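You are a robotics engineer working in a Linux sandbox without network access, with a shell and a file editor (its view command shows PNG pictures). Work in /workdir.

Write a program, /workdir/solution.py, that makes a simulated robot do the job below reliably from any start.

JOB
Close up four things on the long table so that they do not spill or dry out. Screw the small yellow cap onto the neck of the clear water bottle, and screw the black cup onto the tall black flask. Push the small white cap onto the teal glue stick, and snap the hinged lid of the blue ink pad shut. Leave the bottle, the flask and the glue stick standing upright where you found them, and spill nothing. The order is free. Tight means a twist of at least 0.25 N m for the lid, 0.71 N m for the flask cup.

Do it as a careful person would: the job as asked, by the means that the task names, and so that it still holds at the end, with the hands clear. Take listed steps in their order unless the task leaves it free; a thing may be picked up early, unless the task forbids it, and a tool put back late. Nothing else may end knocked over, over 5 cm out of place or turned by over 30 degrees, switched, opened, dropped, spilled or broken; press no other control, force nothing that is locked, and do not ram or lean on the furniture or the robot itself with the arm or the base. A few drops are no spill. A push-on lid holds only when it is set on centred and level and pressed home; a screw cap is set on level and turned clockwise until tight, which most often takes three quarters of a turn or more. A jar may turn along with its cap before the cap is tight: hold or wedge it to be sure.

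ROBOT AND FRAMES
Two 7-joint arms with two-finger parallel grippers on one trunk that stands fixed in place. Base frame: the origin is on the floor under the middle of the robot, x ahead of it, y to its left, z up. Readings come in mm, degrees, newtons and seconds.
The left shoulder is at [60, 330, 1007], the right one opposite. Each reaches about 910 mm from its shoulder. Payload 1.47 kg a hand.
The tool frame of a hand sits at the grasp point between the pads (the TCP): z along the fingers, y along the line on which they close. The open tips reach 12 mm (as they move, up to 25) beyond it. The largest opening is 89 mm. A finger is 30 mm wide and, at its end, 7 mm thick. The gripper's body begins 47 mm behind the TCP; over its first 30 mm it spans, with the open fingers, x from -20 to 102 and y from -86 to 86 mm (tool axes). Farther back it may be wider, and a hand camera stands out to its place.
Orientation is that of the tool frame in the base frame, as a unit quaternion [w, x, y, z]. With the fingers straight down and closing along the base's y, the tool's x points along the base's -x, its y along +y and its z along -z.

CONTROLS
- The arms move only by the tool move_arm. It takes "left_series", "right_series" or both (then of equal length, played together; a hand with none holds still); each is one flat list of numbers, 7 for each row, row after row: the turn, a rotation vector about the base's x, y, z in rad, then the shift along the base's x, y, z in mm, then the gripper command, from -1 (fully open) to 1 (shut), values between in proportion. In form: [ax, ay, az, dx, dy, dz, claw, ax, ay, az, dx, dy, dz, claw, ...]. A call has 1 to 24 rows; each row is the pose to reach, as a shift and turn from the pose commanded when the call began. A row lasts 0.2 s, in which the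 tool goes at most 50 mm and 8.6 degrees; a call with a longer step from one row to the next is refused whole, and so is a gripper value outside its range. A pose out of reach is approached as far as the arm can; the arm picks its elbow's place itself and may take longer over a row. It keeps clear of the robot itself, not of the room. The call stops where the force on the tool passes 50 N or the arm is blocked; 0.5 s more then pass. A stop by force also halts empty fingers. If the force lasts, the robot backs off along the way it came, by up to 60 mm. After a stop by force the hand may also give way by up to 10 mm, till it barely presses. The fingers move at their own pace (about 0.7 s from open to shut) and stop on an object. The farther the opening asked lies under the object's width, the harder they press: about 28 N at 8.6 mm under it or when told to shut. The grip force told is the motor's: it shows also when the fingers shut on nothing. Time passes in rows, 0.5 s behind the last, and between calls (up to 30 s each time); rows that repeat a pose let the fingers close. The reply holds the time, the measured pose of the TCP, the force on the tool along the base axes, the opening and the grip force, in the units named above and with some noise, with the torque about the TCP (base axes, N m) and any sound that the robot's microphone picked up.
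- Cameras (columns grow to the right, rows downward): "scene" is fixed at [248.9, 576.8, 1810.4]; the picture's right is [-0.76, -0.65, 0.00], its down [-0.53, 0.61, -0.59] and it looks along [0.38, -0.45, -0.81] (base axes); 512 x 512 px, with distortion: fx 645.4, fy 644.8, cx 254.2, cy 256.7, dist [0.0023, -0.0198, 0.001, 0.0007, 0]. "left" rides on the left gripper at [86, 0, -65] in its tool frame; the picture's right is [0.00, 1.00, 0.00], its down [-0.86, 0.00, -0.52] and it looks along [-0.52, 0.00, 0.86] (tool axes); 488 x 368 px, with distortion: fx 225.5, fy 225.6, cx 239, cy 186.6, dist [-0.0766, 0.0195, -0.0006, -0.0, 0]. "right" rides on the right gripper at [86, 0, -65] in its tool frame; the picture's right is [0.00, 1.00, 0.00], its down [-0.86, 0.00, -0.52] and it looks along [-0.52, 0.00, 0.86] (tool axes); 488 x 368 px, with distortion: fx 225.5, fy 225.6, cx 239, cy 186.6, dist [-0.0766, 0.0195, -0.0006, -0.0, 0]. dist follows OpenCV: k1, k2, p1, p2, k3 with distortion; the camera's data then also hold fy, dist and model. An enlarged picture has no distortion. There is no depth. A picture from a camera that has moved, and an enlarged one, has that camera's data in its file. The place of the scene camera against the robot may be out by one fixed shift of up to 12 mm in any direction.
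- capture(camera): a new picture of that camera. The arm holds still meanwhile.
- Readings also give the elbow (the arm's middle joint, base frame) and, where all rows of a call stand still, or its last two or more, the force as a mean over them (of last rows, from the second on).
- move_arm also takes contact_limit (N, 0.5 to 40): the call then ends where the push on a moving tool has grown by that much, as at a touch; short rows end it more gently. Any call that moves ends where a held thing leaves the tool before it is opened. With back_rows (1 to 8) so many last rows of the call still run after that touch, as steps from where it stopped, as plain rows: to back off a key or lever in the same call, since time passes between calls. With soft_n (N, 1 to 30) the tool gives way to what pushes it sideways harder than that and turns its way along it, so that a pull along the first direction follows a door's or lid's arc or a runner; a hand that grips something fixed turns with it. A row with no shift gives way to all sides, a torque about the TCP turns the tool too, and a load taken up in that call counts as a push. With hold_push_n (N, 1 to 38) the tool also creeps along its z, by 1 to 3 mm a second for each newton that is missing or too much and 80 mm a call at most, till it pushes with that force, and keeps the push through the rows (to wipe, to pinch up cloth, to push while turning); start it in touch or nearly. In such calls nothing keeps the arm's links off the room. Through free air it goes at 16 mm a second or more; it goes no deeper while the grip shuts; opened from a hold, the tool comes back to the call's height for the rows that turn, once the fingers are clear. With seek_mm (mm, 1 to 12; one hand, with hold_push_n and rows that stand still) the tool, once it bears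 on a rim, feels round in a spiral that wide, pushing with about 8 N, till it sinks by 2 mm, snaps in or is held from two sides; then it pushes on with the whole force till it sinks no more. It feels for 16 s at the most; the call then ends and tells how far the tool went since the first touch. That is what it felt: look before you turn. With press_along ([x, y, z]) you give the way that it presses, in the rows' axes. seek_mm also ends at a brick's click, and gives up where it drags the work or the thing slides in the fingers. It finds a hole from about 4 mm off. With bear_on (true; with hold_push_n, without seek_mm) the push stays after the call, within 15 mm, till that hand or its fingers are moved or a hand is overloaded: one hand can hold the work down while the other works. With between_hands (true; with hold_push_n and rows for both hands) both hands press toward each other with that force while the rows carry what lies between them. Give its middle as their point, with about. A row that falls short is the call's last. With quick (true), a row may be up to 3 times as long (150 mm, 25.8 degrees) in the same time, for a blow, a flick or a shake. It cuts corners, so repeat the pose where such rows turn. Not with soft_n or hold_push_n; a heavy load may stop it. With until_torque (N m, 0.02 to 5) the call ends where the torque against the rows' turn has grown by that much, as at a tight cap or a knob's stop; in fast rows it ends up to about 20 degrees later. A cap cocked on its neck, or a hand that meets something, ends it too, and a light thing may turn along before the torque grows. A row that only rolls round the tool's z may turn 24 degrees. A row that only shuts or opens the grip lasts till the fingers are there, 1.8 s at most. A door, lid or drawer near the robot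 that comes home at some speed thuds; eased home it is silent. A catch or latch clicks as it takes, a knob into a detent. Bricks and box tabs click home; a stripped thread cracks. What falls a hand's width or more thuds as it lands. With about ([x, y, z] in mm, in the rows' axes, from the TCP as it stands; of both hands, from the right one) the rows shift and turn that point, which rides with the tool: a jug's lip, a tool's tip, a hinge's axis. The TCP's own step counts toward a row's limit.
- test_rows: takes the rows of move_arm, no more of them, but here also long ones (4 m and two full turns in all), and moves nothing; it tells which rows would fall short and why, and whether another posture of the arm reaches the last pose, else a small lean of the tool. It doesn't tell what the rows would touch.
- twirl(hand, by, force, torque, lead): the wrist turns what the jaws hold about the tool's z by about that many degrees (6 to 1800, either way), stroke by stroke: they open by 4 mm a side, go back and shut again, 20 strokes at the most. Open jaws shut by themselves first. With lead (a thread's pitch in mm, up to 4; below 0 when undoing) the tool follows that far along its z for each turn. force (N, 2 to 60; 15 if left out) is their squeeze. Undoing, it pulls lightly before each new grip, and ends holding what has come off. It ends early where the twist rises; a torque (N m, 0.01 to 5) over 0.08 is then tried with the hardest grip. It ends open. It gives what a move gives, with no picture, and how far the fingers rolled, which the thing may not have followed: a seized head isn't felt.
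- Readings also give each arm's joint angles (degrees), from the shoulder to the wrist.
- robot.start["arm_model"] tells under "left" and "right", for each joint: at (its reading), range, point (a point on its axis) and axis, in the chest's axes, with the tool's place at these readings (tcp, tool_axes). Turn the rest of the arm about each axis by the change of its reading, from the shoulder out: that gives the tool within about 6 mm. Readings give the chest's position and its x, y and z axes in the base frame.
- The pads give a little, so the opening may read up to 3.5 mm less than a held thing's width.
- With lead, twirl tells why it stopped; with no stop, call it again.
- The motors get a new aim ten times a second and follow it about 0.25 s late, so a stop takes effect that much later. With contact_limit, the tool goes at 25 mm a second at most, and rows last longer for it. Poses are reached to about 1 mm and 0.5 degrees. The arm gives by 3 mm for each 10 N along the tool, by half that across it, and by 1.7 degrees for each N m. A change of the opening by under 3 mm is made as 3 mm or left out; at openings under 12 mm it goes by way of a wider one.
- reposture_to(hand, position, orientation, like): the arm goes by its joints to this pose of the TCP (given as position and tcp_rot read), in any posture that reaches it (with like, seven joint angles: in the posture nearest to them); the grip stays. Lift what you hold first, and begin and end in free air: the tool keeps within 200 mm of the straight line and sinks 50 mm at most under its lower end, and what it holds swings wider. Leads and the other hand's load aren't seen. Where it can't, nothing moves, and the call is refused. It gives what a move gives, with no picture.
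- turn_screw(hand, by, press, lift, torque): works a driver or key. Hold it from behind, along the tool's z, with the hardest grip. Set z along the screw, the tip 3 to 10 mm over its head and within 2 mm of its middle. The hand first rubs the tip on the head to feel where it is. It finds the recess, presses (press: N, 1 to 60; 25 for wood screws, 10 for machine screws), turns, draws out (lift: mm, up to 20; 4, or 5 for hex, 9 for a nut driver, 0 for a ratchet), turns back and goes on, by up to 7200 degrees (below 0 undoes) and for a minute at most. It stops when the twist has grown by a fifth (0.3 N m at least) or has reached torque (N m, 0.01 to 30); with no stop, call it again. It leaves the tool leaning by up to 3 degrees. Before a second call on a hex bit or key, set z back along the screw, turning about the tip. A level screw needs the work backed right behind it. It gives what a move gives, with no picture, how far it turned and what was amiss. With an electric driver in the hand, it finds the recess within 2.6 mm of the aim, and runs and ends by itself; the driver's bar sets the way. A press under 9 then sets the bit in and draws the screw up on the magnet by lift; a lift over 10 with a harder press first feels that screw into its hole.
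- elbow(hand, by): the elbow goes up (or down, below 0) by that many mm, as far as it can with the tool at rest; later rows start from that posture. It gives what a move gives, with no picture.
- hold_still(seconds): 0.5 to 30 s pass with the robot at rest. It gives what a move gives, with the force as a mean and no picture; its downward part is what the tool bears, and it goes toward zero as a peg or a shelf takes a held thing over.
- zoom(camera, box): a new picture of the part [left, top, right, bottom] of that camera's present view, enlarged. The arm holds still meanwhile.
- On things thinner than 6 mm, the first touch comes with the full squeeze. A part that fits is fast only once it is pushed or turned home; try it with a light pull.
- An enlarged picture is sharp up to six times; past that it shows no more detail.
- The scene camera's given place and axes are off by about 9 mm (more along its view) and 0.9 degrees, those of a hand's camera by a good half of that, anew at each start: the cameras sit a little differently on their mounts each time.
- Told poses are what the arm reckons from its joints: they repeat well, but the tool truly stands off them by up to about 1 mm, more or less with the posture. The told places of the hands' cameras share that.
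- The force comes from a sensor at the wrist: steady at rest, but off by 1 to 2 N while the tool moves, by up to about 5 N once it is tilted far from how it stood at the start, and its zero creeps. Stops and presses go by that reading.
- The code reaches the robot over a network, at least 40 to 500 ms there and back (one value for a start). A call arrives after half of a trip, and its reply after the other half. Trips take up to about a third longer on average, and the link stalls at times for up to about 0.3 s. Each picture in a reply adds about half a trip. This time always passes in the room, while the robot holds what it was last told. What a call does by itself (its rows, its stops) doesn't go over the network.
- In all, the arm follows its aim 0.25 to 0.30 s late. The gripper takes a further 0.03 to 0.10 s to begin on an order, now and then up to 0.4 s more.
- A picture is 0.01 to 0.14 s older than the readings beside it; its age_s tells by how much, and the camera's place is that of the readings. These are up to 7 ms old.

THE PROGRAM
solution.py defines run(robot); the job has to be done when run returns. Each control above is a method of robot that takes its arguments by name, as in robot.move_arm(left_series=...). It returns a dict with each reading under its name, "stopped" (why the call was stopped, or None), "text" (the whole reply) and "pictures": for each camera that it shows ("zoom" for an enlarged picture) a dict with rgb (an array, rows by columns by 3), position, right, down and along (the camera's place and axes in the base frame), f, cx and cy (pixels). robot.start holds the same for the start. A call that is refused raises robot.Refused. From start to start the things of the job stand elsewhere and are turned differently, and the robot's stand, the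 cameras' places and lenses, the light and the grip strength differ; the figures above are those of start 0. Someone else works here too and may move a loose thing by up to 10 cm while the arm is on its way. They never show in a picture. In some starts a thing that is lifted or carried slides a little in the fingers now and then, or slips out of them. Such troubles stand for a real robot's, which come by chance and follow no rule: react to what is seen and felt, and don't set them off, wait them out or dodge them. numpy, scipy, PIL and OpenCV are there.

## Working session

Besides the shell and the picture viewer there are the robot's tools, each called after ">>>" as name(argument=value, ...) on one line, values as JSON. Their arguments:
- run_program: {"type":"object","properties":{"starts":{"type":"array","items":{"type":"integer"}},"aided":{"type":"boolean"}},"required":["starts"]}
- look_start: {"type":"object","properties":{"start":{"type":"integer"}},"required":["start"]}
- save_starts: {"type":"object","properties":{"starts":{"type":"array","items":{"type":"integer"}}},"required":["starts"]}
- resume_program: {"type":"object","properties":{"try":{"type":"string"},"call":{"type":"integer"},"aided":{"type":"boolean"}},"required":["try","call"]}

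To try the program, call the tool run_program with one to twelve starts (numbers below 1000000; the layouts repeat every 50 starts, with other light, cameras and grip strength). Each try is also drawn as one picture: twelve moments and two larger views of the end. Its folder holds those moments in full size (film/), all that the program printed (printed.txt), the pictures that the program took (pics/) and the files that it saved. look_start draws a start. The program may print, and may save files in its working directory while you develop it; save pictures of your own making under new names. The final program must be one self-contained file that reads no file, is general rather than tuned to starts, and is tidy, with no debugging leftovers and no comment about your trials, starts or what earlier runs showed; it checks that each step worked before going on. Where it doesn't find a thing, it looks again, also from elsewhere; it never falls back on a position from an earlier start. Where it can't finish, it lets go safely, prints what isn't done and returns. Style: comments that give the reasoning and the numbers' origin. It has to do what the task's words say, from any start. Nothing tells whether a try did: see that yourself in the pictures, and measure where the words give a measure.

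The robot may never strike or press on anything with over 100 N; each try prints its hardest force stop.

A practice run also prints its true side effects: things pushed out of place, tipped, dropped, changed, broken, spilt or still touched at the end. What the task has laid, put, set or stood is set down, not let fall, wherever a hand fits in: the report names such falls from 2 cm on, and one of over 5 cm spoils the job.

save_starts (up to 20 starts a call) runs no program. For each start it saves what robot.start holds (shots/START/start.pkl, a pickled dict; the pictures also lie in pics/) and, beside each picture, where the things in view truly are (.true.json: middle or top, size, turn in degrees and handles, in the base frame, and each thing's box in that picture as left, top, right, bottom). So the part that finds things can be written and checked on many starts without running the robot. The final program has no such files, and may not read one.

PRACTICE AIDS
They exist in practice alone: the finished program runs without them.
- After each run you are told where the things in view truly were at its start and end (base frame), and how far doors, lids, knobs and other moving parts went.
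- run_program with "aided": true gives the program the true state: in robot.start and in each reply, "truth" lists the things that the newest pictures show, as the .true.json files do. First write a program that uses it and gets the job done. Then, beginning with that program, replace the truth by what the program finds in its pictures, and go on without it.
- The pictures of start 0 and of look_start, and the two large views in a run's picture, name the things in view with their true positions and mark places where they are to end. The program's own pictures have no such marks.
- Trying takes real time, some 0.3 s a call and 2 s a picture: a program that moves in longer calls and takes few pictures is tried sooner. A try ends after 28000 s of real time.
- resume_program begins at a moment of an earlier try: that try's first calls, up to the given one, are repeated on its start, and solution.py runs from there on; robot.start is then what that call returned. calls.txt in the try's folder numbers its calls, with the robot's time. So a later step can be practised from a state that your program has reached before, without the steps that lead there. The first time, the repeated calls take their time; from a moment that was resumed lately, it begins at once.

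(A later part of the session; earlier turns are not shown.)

```bash
cd /workdir; for s in 33 6 14 21; do echo "=== $s"; grep -E "SANDBOX|truth|STEP|Trouble|examine|All four|Not done|Trace|Error" runs/031_start$s/printed.txt | cut -c1-175; done
```

```text
=== 33
SANDBOX yellow 0 l[49.9, -32.0, 0.0] 47.6
  #13 l examine standing yellow [600.0, 424.0, 0.0] -> upturned yellow [600.4, 420.0, 0.0] q0.68 true [600.0, 420.0, 726.0] 0
Trouble: the yellow cap is upturned, otherwise than it seemed
   truth [600.0, 420.0, 726.0] 0 believed upturned yellow [600.4, 420.0, 0.0]
SANDBOX cup 0 r[43.3, 58.0, 0.0] 25.4
  #24 r examine standing cup [580.0, -300.0, 0.0] -> standing cup [581.3, -304.0, 0.0] q0.44 true [580.0, -303.0, 753.0] 0
   truth [583.0, -303.0, 757.0] 90 believed lying cup [580.0, -300.0, 43.3]
SANDBOX white 0 l[42.1, 58.0, 0.0] 29.4
  #42 l examine standing white [580.0, 162.0, 0.0] -> standing white [579.9, 160.1, 0.0] q0.78 true [580.0, 160.0, 734.0] 0
   truth [577.0, 158.0, 732.0] 90 believed lying white [580.0, 162.0, 42.1]
SANDBOX white 1 l[42.1, 58.0, 0.0] 29.4
  #60 l examine lying white [580.0, 162.0, 42.1] -> lying white [576.1, 157.3, 222.5] q0.79 true [577.0, 158.0, 732.0] 90
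Trouble: the white cap is lying, otherwise than it seemed
   truth [577.0, 158.0, 732.0] 90 believed lying white [576.1, 157.3, 222.5]
SANDBOX done
STEP pad close_pad cost 6 r[55.8, 0.0, 0.0] n12
STEP glue close_glue cost 20 l[-18.0, 20.0, 0.0] l[0.5, 20.0, 0.0] n0
  #108 l examine standing white [578.0, 162.0, 0.0] -> lying white [576.3, 158.3, 42.5] q0.79 true [577.0, 158.0, 732.0] 90
Trouble: the white cap is lying, otherwise than it seemed
STEP glue shift_cap cost 52 l[42.5, -32.0, 0.0] n8
  #119 l examine lying white [576.3, 158.3, 42.5] -> lying white [575.6, 156.5, 42.8] q0.70 true [577.0, 158.0, 732.0] 90
STEP glue close_glue cost 24 l[-38.4, 20.0, 0.0] l[0.5, 20.0, 0.0] n0
  #138 l examine standing white [576.3, 158.3, -0.0] -> standing white [568.2, 158.8, 0.0] q0.82 true [569.0, 158.0, 734.0] 0
Trouble: stopped in row 5 (left hand): the held thing left the tool; the commanded pose is now the measured one
STEP bottle shift cost 130 l[-28.4, 20.0, 0.0] n10
Trouble: the water bottle no longer hangs free
STEP bottle shift cost 130 l[-28.4, 20.0, 0.0] n10
Trouble: the water bottle no longer hangs free
STEP bottle shift cost 134 l[-48.4, 20.0, 0.0] n10
STEP bottle close_screw cost 120 r[52.9, 75.0, 180.0] l[9.7, 0.0, 0.0] l[-88.4, 0.0, 0.0] l[-28.4, 0.0, 0.0] n0
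  #264 l examine standing yellow [600.0, 422.0, 0.0] -> standing yellow [598.6, 419.8, 0.0] q0.82 true [600.0, 420.0, 726.0] 0
Trouble: stopped in row 10 (left hand): the held thing left the tool; the commanded pose is now the measured one
STEP bottle close_screw cost 120 r[53.1, 75.0, 180.0] l[0.2, 0.0, 0.0] l[-87.7, 0.0, 0.0] l[-27.7, 0.0, 0.0] n0
  #301 l examine standing yellow [592.0, 332.0, 0.0] -> standing yellow [591.4, 329.5, 0.0] q0.82 true [592.0, 329.0, 726.0] 0
Trouble: stopped in row 6 (left hand): the held thing left the tool; the commanded pose is now the measured one
STEP bottle close_screw cost 124 r[53.0, 75.0, 180.0] l[-34.6, 0.0, 0.0] l[-87.7, 0.0, 0.0] l[-27.7, 0.0, 0.0] n0
  #339 l examine standing yellow [582.0, 194.0, 0.0] -> upturned yellow [581.6, 193.9, 0.0] q0.80 true [582.0, 193.0, 726.0] 180
Trouble: the yellow cap is upturned, otherwise than it seemed
STEP bottle shift_cap cost 21 l[5.4, 0.0, 0.0] n8
  #355 l examine upturned yellow [581.6, 193.9, 0.0] -> upturned yellow [581.2, 192.9, 0.0] q0.82 true [582.0, 193.0, 726.0] 180
Trouble: stopped in row 13 (left hand): the held thing left the tool; the commanded pose is now the measured one
STEP bottle shift_cap cost 25 l[-42.4, 58.0, 0.0] n8
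  #378 l examine upturned yellow [588.0, 308.0, 0.0] -> upturned yellow [589.5, 304.8, 0.0] q0.84 true [590.0, 304.0, 726.0] 180
STEP bottle shift_cap cost 25 l[-42.4, 58.0, 0.0] n8
  #396 l examine lying yellow [588.0, 308.0, 137.6] -> lying yellow [597.1, 316.1, 140.1] q0.81 true [597.0, 315.0, 736.0] 89
STEP bottle close_screw cost 120 r[53.0, 75.0, 180.0] l[-2.4, 0.0, 0.0] l[-87.7, 0.0, 0.0] l[-27.7, 0.0, 0.0] n0
  #424 l examine standing yellow [588.0, 308.0, -0.0] -> standing yellow [594.9, 302.2, 0.0] q0.81 true [596.0, 302.0, 726.0] 0
STEP bottle shift cost 10 l[-28.1, 20.0, 0.0] n8
STEP flask shift_cap cost 51 r[60.0, -32.0, 0.0] n8
  #510 r examine lying cup [584.0, -302.0, 60.0] -> lying cup [582.3, -302.9, 43.2] q0.57 true [583.0, -303.0, 757.0] 90
STEP flask shift cost 119 r[33.8, 32.0, 0.0] n10
STEP flask close_screw cost 104 l[-13.3, 75.0, 180.0] r[3.0, 18.0, 0.0] r[17.9, 18.0, 0.0] r[37.9, 0.0, 0.0] n0
  #581 r examine standing cup [584.0, -302.0, -0.0] -> standing cup [585.3, -301.0, 0.0] q0.56 true [584.0, -301.0, 753.0] 0
STEP flask shift cost 10 r[30.7, 20.0, 0.0] n10
STEP glue close_glue cost 57 l[55.7, 45.0, 0.0] l[0.5, 45.0, 0.0] n0
  #689 l examine standing white [724.0, 280.0, 0.0] -> upturned white [722.6, 277.2, 0.0] q0.96 true [723.0, 277.0, 734.0] 180
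Trouble: the white cap is upturned, otherwise than it seemed
STEP glue shift_cap cost 35 l[35.4, 40.0, 0.0] n8
  #700 l examine upturned white [722.6, 277.2, 0.0] -> upturned white [722.3, 277.6, 0.0] q0.94 true [723.0, 277.0, 734.0] 180
STEP glue shift_cap cost 29 l[41.9, 58.0, 0.0] n8
  #718 l examine upturned white [580.0, 160.0, -0.0] -> upturned white [581.4, 160.1, 0.0] q0.93 true [582.0, 160.0, 734.0] 180
STEP glue close_glue cost 20 l[-16.2, 20.0, 0.0] l[0.5, 20.0, 0.0] n0
  #742 l examine standing white [592.0, 176.0, 0.0] -> lying white [589.8, 172.7, 222.5] q0.80 true [591.0, 172.0, 732.0] 90
Trouble: the white cap is lying, otherwise than it seemed
STEP glue shift_cap cost 29 l[42.5, 58.0, 0.0] n8
  #753 l examine lying white [589.8, 172.7, 222.5] -> lying white [590.1, 171.9, 222.2] q0.79 true [591.0, 172.0, 732.0] 90
STEP glue close_glue cost 24 l[-36.5, 20.0, 0.0] l[0.5, 20.0, 0.0] n0
  #773 l examine standing white [589.8, 172.7, 0.0] -> standing white [589.0, 173.0, 0.0] q0.81 true [590.0, 172.0, 734.0] 0
Trouble: stopped in row 7 (left hand): the held thing left the tool; the commanded pose is now the measured one
STEP glue close_glue cost 22 l[-3.4, 20.0, 0.0] l[0.5, 20.0, 0.0] n0
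  #800 l examine standing white [666.0, 294.0, 0.0] -> standing white [665.3, 291.6, 0.0] q0.80 true [666.0, 291.0, 734.0] 0
All four are closed and in their places.
=== 6
SANDBOX yellow 0 l[-45.5, 58.0, 0.0] 29.4
  #13 l examine standing yellow [602.0, 470.0, 0.0] -> standing yellow [600.5, 468.7, 0.0] q0.83 true [600.0, 470.0, 726.0] 0
   truth [599.0, 469.0, 736.0] 90 believed lying yellow [602.0, 470.0, -45.5]
SANDBOX yellow 1 l[-45.5, 58.0, 0.0] 29.399999999999988
  #31 l examine lying yellow [602.0, 470.0, -45.5] -> lying yellow [599.4, 467.5, -45.7] q0.83 true [599.0, 469.0, 736.0] 90
   truth [603.0, 471.0, 726.0] 180 believed upturned yellow [602.0, 470.0, -0.0]
SANDBOX cup 0 r[-43.5, 58.0, 0.0] 25.4
  #51 r examine standing cup [580.0, -362.0, 0.0] -> standing cup [578.1, -360.2, 0.0] q0.48 true [580.0, -361.0, 753.0] 0
   truth [587.0, -355.0, 757.0] 90 believed lying cup [580.0, -362.0, -43.5]
SANDBOX white 0 l[46.8, 58.0, 0.0] 29.4
  #70 l examine standing white [580.0, 208.0, 0.0] -> standing white [580.1, 207.9, 0.0] q0.79 true [580.0, 210.0, 734.0] 0
   truth [577.0, 204.0, 732.0] 90 believed lying white [580.0, 208.0, 46.8]
SANDBOX white 1 l[46.8, 58.0, 0.0] 29.4
  #88 l examine lying white [580.0, 208.0, 46.8] -> lying white [576.9, 201.5, 226.9] q0.77 true [577.0, 204.0, 732.0] 90
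Trouble: the white cap is lying, otherwise than it seemed
   truth [577.0, 204.0, 732.0] 90 believed lying white [576.9, 201.5, 226.9]
SANDBOX done
STEP pad close_pad cost 9 l[-31.3, 18.0, 0.0] n12
STEP glue close_glue cost 40 l[-13.9, 32.0, 0.0] l[25.3, 32.0, 0.0] n0
  #136 l examine standing white [578.0, 202.0, 0.0] -> lying white [577.4, 202.2, 47.1] q0.74 true [577.0, 204.0, 732.0] 90
Trouble: the white cap is lying, otherwise than it seemed
STEP glue shift_cap cost 52 l[47.1, -32.0, 0.0] n8
  #147 l examine lying white [577.4, 202.2, 47.1] -> lying white [577.8, 202.0, 47.1] q0.79 true [577.0, 204.0, 732.0] 90
STEP glue close_glue cost 43 l[-13.9, 20.0, 0.0] l[-54.7, 20.0, 0.0] n0
  #165 l examine standing white [577.4, 202.2, -0.0] -> standing white [578.3, 202.4, 0.0] q0.83 true [578.0, 204.0, 734.0] 0
STEP bottle shift cost 132 l[-14.6, 20.0, 0.0] n10
STEP bottle close_screw cost 122 r[55.9, 75.0, 180.0] l[14.6, 0.0, 0.0] l[-82.0, 0.0, 0.0] l[-22.0, 0.0, 0.0] n0
  #237 l examine standing yellow [604.0, 472.0, 0.0] -> upturned yellow [603.8, 469.6, 0.0] q0.83 true [603.0, 471.0, 726.0] 180
Trouble: the yellow cap is upturned, otherwise than it seemed
STEP bottle shift_cap cost 29 l[-45.6, 58.0, 0.0] n8
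  #253 l examine upturned yellow [603.8, 469.6, 0.0] -> upturned yellow [603.3, 470.3, 0.0] q0.83 true [603.0, 471.0, 726.0] 180
STEP bottle shift_cap cost 29 l[-45.6, 58.0, 0.0] n8
  #271 l examine lying yellow [603.8, 469.6, 134.4] -> lying yellow [599.7, 466.8, 133.5] q0.83 true [600.0, 468.0, 736.0] 90
STEP bottle close_screw cost 126 r[56.0, 75.0, 180.0] l[-5.6, 0.0, 0.0] l[-81.9, 0.0, 0.0] l[-21.9, 0.0, 0.0] n0
  #298 l examine standing yellow [603.8, 469.6, -0.0] -> standing yellow [610.4, 469.5, 0.0] q0.82 true [610.0, 471.0, 726.0] 0
STEP bottle shift cost 16 l[-14.6, 32.0, 0.0] n10
STEP flask shift_cap cost 20 r[-30.0, 0.0, 0.0] n8
  #378 r examine lying cup [582.0, -356.0, 150.0] -> lying cup [585.4, -354.8, 315.5] q0.44 true [587.0, -355.0, 757.0] 90
Trouble: the black cup is lying, otherwise than it seemed
STEP flask shift_cap cost 48 r[-44.5, -32.0, 0.0] n8
  #389 r examine lying cup [585.4, -354.8, 315.5] -> lying cup [585.5, -354.5, 317.7] q0.47 true [587.0, -355.0, 757.0] 90
STEP flask shift cost 83 r[11.8, 20.0, 0.0] n8
STEP flask close_screw cost 73 l[-27.3, 75.0, 180.0] r[-2.7, 0.0, 0.0] r[15.0, 0.0, 0.0] r[15.0, 0.0, 0.0] n0
  #442 r examine standing cup [585.4, -354.8, 0.0] -> standing cup [586.3, -356.7, 0.0] q0.44 true [586.0, -357.0, 753.0] 0
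STEP flask shift cost 16 r[11.8, 32.0, 0.0] n8
All four are closed and in their places.
=== 14
SANDBOX yellow 0 l[-45.3, 58.0, 0.0] 29.4
  #13 l examine standing yellow [602.0, 472.0, 0.0] -> standing yellow [599.7, 471.8, 0.0] q0.86 true [600.0, 470.0, 726.0] 0
   truth [597.0, 467.0, 736.0] 90 believed lying yellow [602.0, 472.0, -45.3]
SANDBOX yellow 1 l[-45.3, 58.0, 0.0] 29.400000000000013
  #31 l examine lying yellow [602.0, 472.0, -45.3] -> lying yellow [596.7, 468.7, -45.7] q0.86 true [597.0, 467.0, 736.0] 90
   truth [603.0, 476.0, 726.0] 180 believed upturned yellow [602.0, 472.0, 0.0]
SANDBOX cup 0 r[-36.5, 58.0, 0.0] 80.59007249680738
  #50 r examine standing cup [544.0, -300.0, 0.0] -> standing cup [542.2, -300.1, 0.0] q0.50 true [543.0, -300.0, 753.0] 0
   truth [545.0, -297.0, 757.0] 90 believed lying cup [544.0, -300.0, -36.5]
SANDBOX white 0 l[27.1, 58.0, 0.0] 25.4
  #70 l examine standing white [582.0, 210.0, 0.0] -> standing white [579.3, 210.5, 0.0] q0.80 true [580.0, 210.0, 734.0] 0
   truth [581.0, 203.0, 732.0] 89 believed lying white [582.0, 210.0, 27.1]
SANDBOX done
STEP pad close_pad cost 9 l[-31.1, 18.0, 0.0] n12
STEP glue shift_cap cost 48 l[30.0, -32.0, 0.0] n8
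  #125 l examine lying white [582.0, 202.0, 30.0] -> lying white [582.3, 203.5, 29.4] q0.70 true [581.0, 203.0, 732.0] 89
STEP glue close_glue cost 45 l[-13.8, 45.0, 0.0] l[-28.4, 45.0, 0.0] n0
  #143 l examine standing white [582.0, 202.0, -0.0] -> standing white [584.1, 204.4, 0.0] q0.82 true [584.0, 203.0, 734.0] 0
STEP bottle shift cost 132 l[8.7, 20.0, 0.0] n8
STEP bottle close_screw cost 122 r[55.9, 75.0, 180.0] l[15.0, 0.0, 0.0] l[-81.9, 0.0, 0.0] l[-21.9, 0.0, 0.0] n0
  #220 l examine standing yellow [604.0, 476.0, 0.0] -> upturned yellow [603.5, 476.9, 0.0] q0.82 true [603.0, 476.0, 726.0] 180
Trouble: the yellow cap is upturned, otherwise than it seemed
STEP bottle shift_cap cost 29 l[-44.9, 58.0, 0.0] n8
  #236 l examine upturned yellow [603.5, 476.9, 0.0] -> upturned yellow [602.5, 477.6, 0.0] q0.83 true [603.0, 476.0, 726.0] 180
STEP bottle shift_cap cost 29 l[-44.9, 58.0, 0.0] n8
  #254 l examine lying yellow [603.5, 476.9, 135.1] -> lying yellow [604.1, 480.4, 135.2] q0.87 true [605.0, 479.0, 736.0] 90
STEP bottle close_screw cost 126 r[55.9, 75.0, 180.0] l[-4.9, 0.0, 0.0] l[-81.9, 0.0, 0.0] l[-21.9, 0.0, 0.0] n0
  #280 l examine standing yellow [603.5, 476.9, -0.0] -> standing yellow [599.3, 473.3, 0.0] q0.86 true [599.0, 473.0, 726.0] 0
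STEP bottle shift cost 16 l[8.7, 32.0, 0.0] n8
STEP flask shift_cap cost 67 l[-30.0, 40.0, 0.0] n8
  #363 l examine lying cup [544.0, -300.0, 150.0] -> lying cup [545.3, -296.8, 323.9] q0.47 true [545.0, -297.0, 757.0] 90
Trouble: the black cup is lying, otherwise than it seemed
STEP flask shift_cap cost 75 r[-36.1, 58.0, 0.0] n8
  #374 r examine lying cup [545.3, -296.8, 323.9] -> lying cup [544.4, -297.2, 323.3] q0.52 true [545.0, -297.0, 757.0] 90
STEP flask shift_cap cost 96 r[-36.4, -32.0, 0.0] n8
  #392 r examine lying cup [540.0, -300.0, -36.4] -> lying cup [534.0, -310.6, -39.4] q0.54 true [534.0, -310.0, 756.0] 90
STEP flask close_screw cost 126 l[-27.7, 75.0, 180.0] r[23.6, 32.0, 0.0] r[15.2, 32.0, 0.0] r[15.2, 0.0, 0.0] n0
  #420 r examine standing cup [540.0, -300.0, 0.0] -> standing cup [542.0, -300.9, 0.0] q0.60 true [542.0, -301.0, 753.0] 0
All four are closed and in their places.
=== 21
SANDBOX yellow 0 l[4.6, 58.0, 0.0] 17.4
  #13 l examine standing yellow [552.0, 370.0, 0.0] -> standing yellow [549.8, 369.8, 0.0] q0.83 true [550.0, 370.0, 726.0] 0
   truth [551.0, 368.0, 736.0] 90 believed lying yellow [552.0, 370.0, 4.6]
SANDBOX yellow 1 l[4.6, 58.0, 0.0] 17.4
  #31 l examine lying yellow [552.0, 370.0, 4.6] -> lying yellow [551.2, 368.0, 4.5] q0.84 true [551.0, 368.0, 736.0] 90
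   truth [551.0, 370.0, 726.0] 180 believed upturned yellow [552.0, 370.0, 0.0]
SANDBOX cup 0 - None
SANDBOX white 0 - None
SANDBOX done
STEP pad close_pad cost 37 r[23.2, 0.0, -90.0] n12
STEP bottle close_screw cost 128 r[33.6, 75.0, 180.0] l[4.9, 0.0, 0.0] l[-116.1, 0.0, 0.0] l[-16.1, 0.0, 0.0] n0
  #93 l examine standing yellow [552.0, 372.0, 0.0] -> upturned yellow [551.4, 369.3, 0.0] q0.80 true [551.0, 370.0, 726.0] 180
Trouble: the yellow cap is upturned, otherwise than it seemed
STEP bottle shift_cap cost 17 l[4.6, 58.0, 0.0] n8
  #109 l examine upturned yellow [551.4, 369.3, 0.0] -> upturned yellow [551.1, 369.3, 0.0] q0.80 true [551.0, 370.0, 726.0] 180
STEP bottle shift_cap cost 17 l[4.6, 58.0, 0.0] n8
  #127 l examine lying yellow [551.4, 369.3, -175.4] -> lying yellow [550.7, 370.6, -175.0] q0.87 true [551.0, 371.0, 736.0] 90
STEP bottle close_screw cost 132 r[33.6, 75.0, 180.0] l[-15.4, 0.0, 0.0] l[-116.1, 0.0, 0.0] l[-16.1, 0.0, 0.0] n0
  #154 l examine standing yellow [551.4, 369.3, -0.0] -> standing yellow [541.9, 371.0, 0.0] q0.81 true [542.0, 371.0, 726.0] 0
STEP flask close_screw cost 108 l[-40.5, 75.0, 180.0] r[72.0, 18.0, 0.0] r[3.7, 18.0, 0.0] r[3.7, 0.0, 0.0] n0
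  #215 r examine standing cup [558.0, -400.0, 0.0] -> standing cup [559.1, -400.5, 0.0] q0.54 true [559.0, -400.0, 753.0] 0
STEP glue close_glue cost 70 r[43.0, 20.0, 0.0] r[19.0, 20.0, 0.0] n0
  #278 r examine standing white [532.0, 110.0, 0.0] -> standing white [529.5, 108.8, 0.0] q0.82 true [530.0, 110.0, 734.0] 0
All four are closed and in their places.
```

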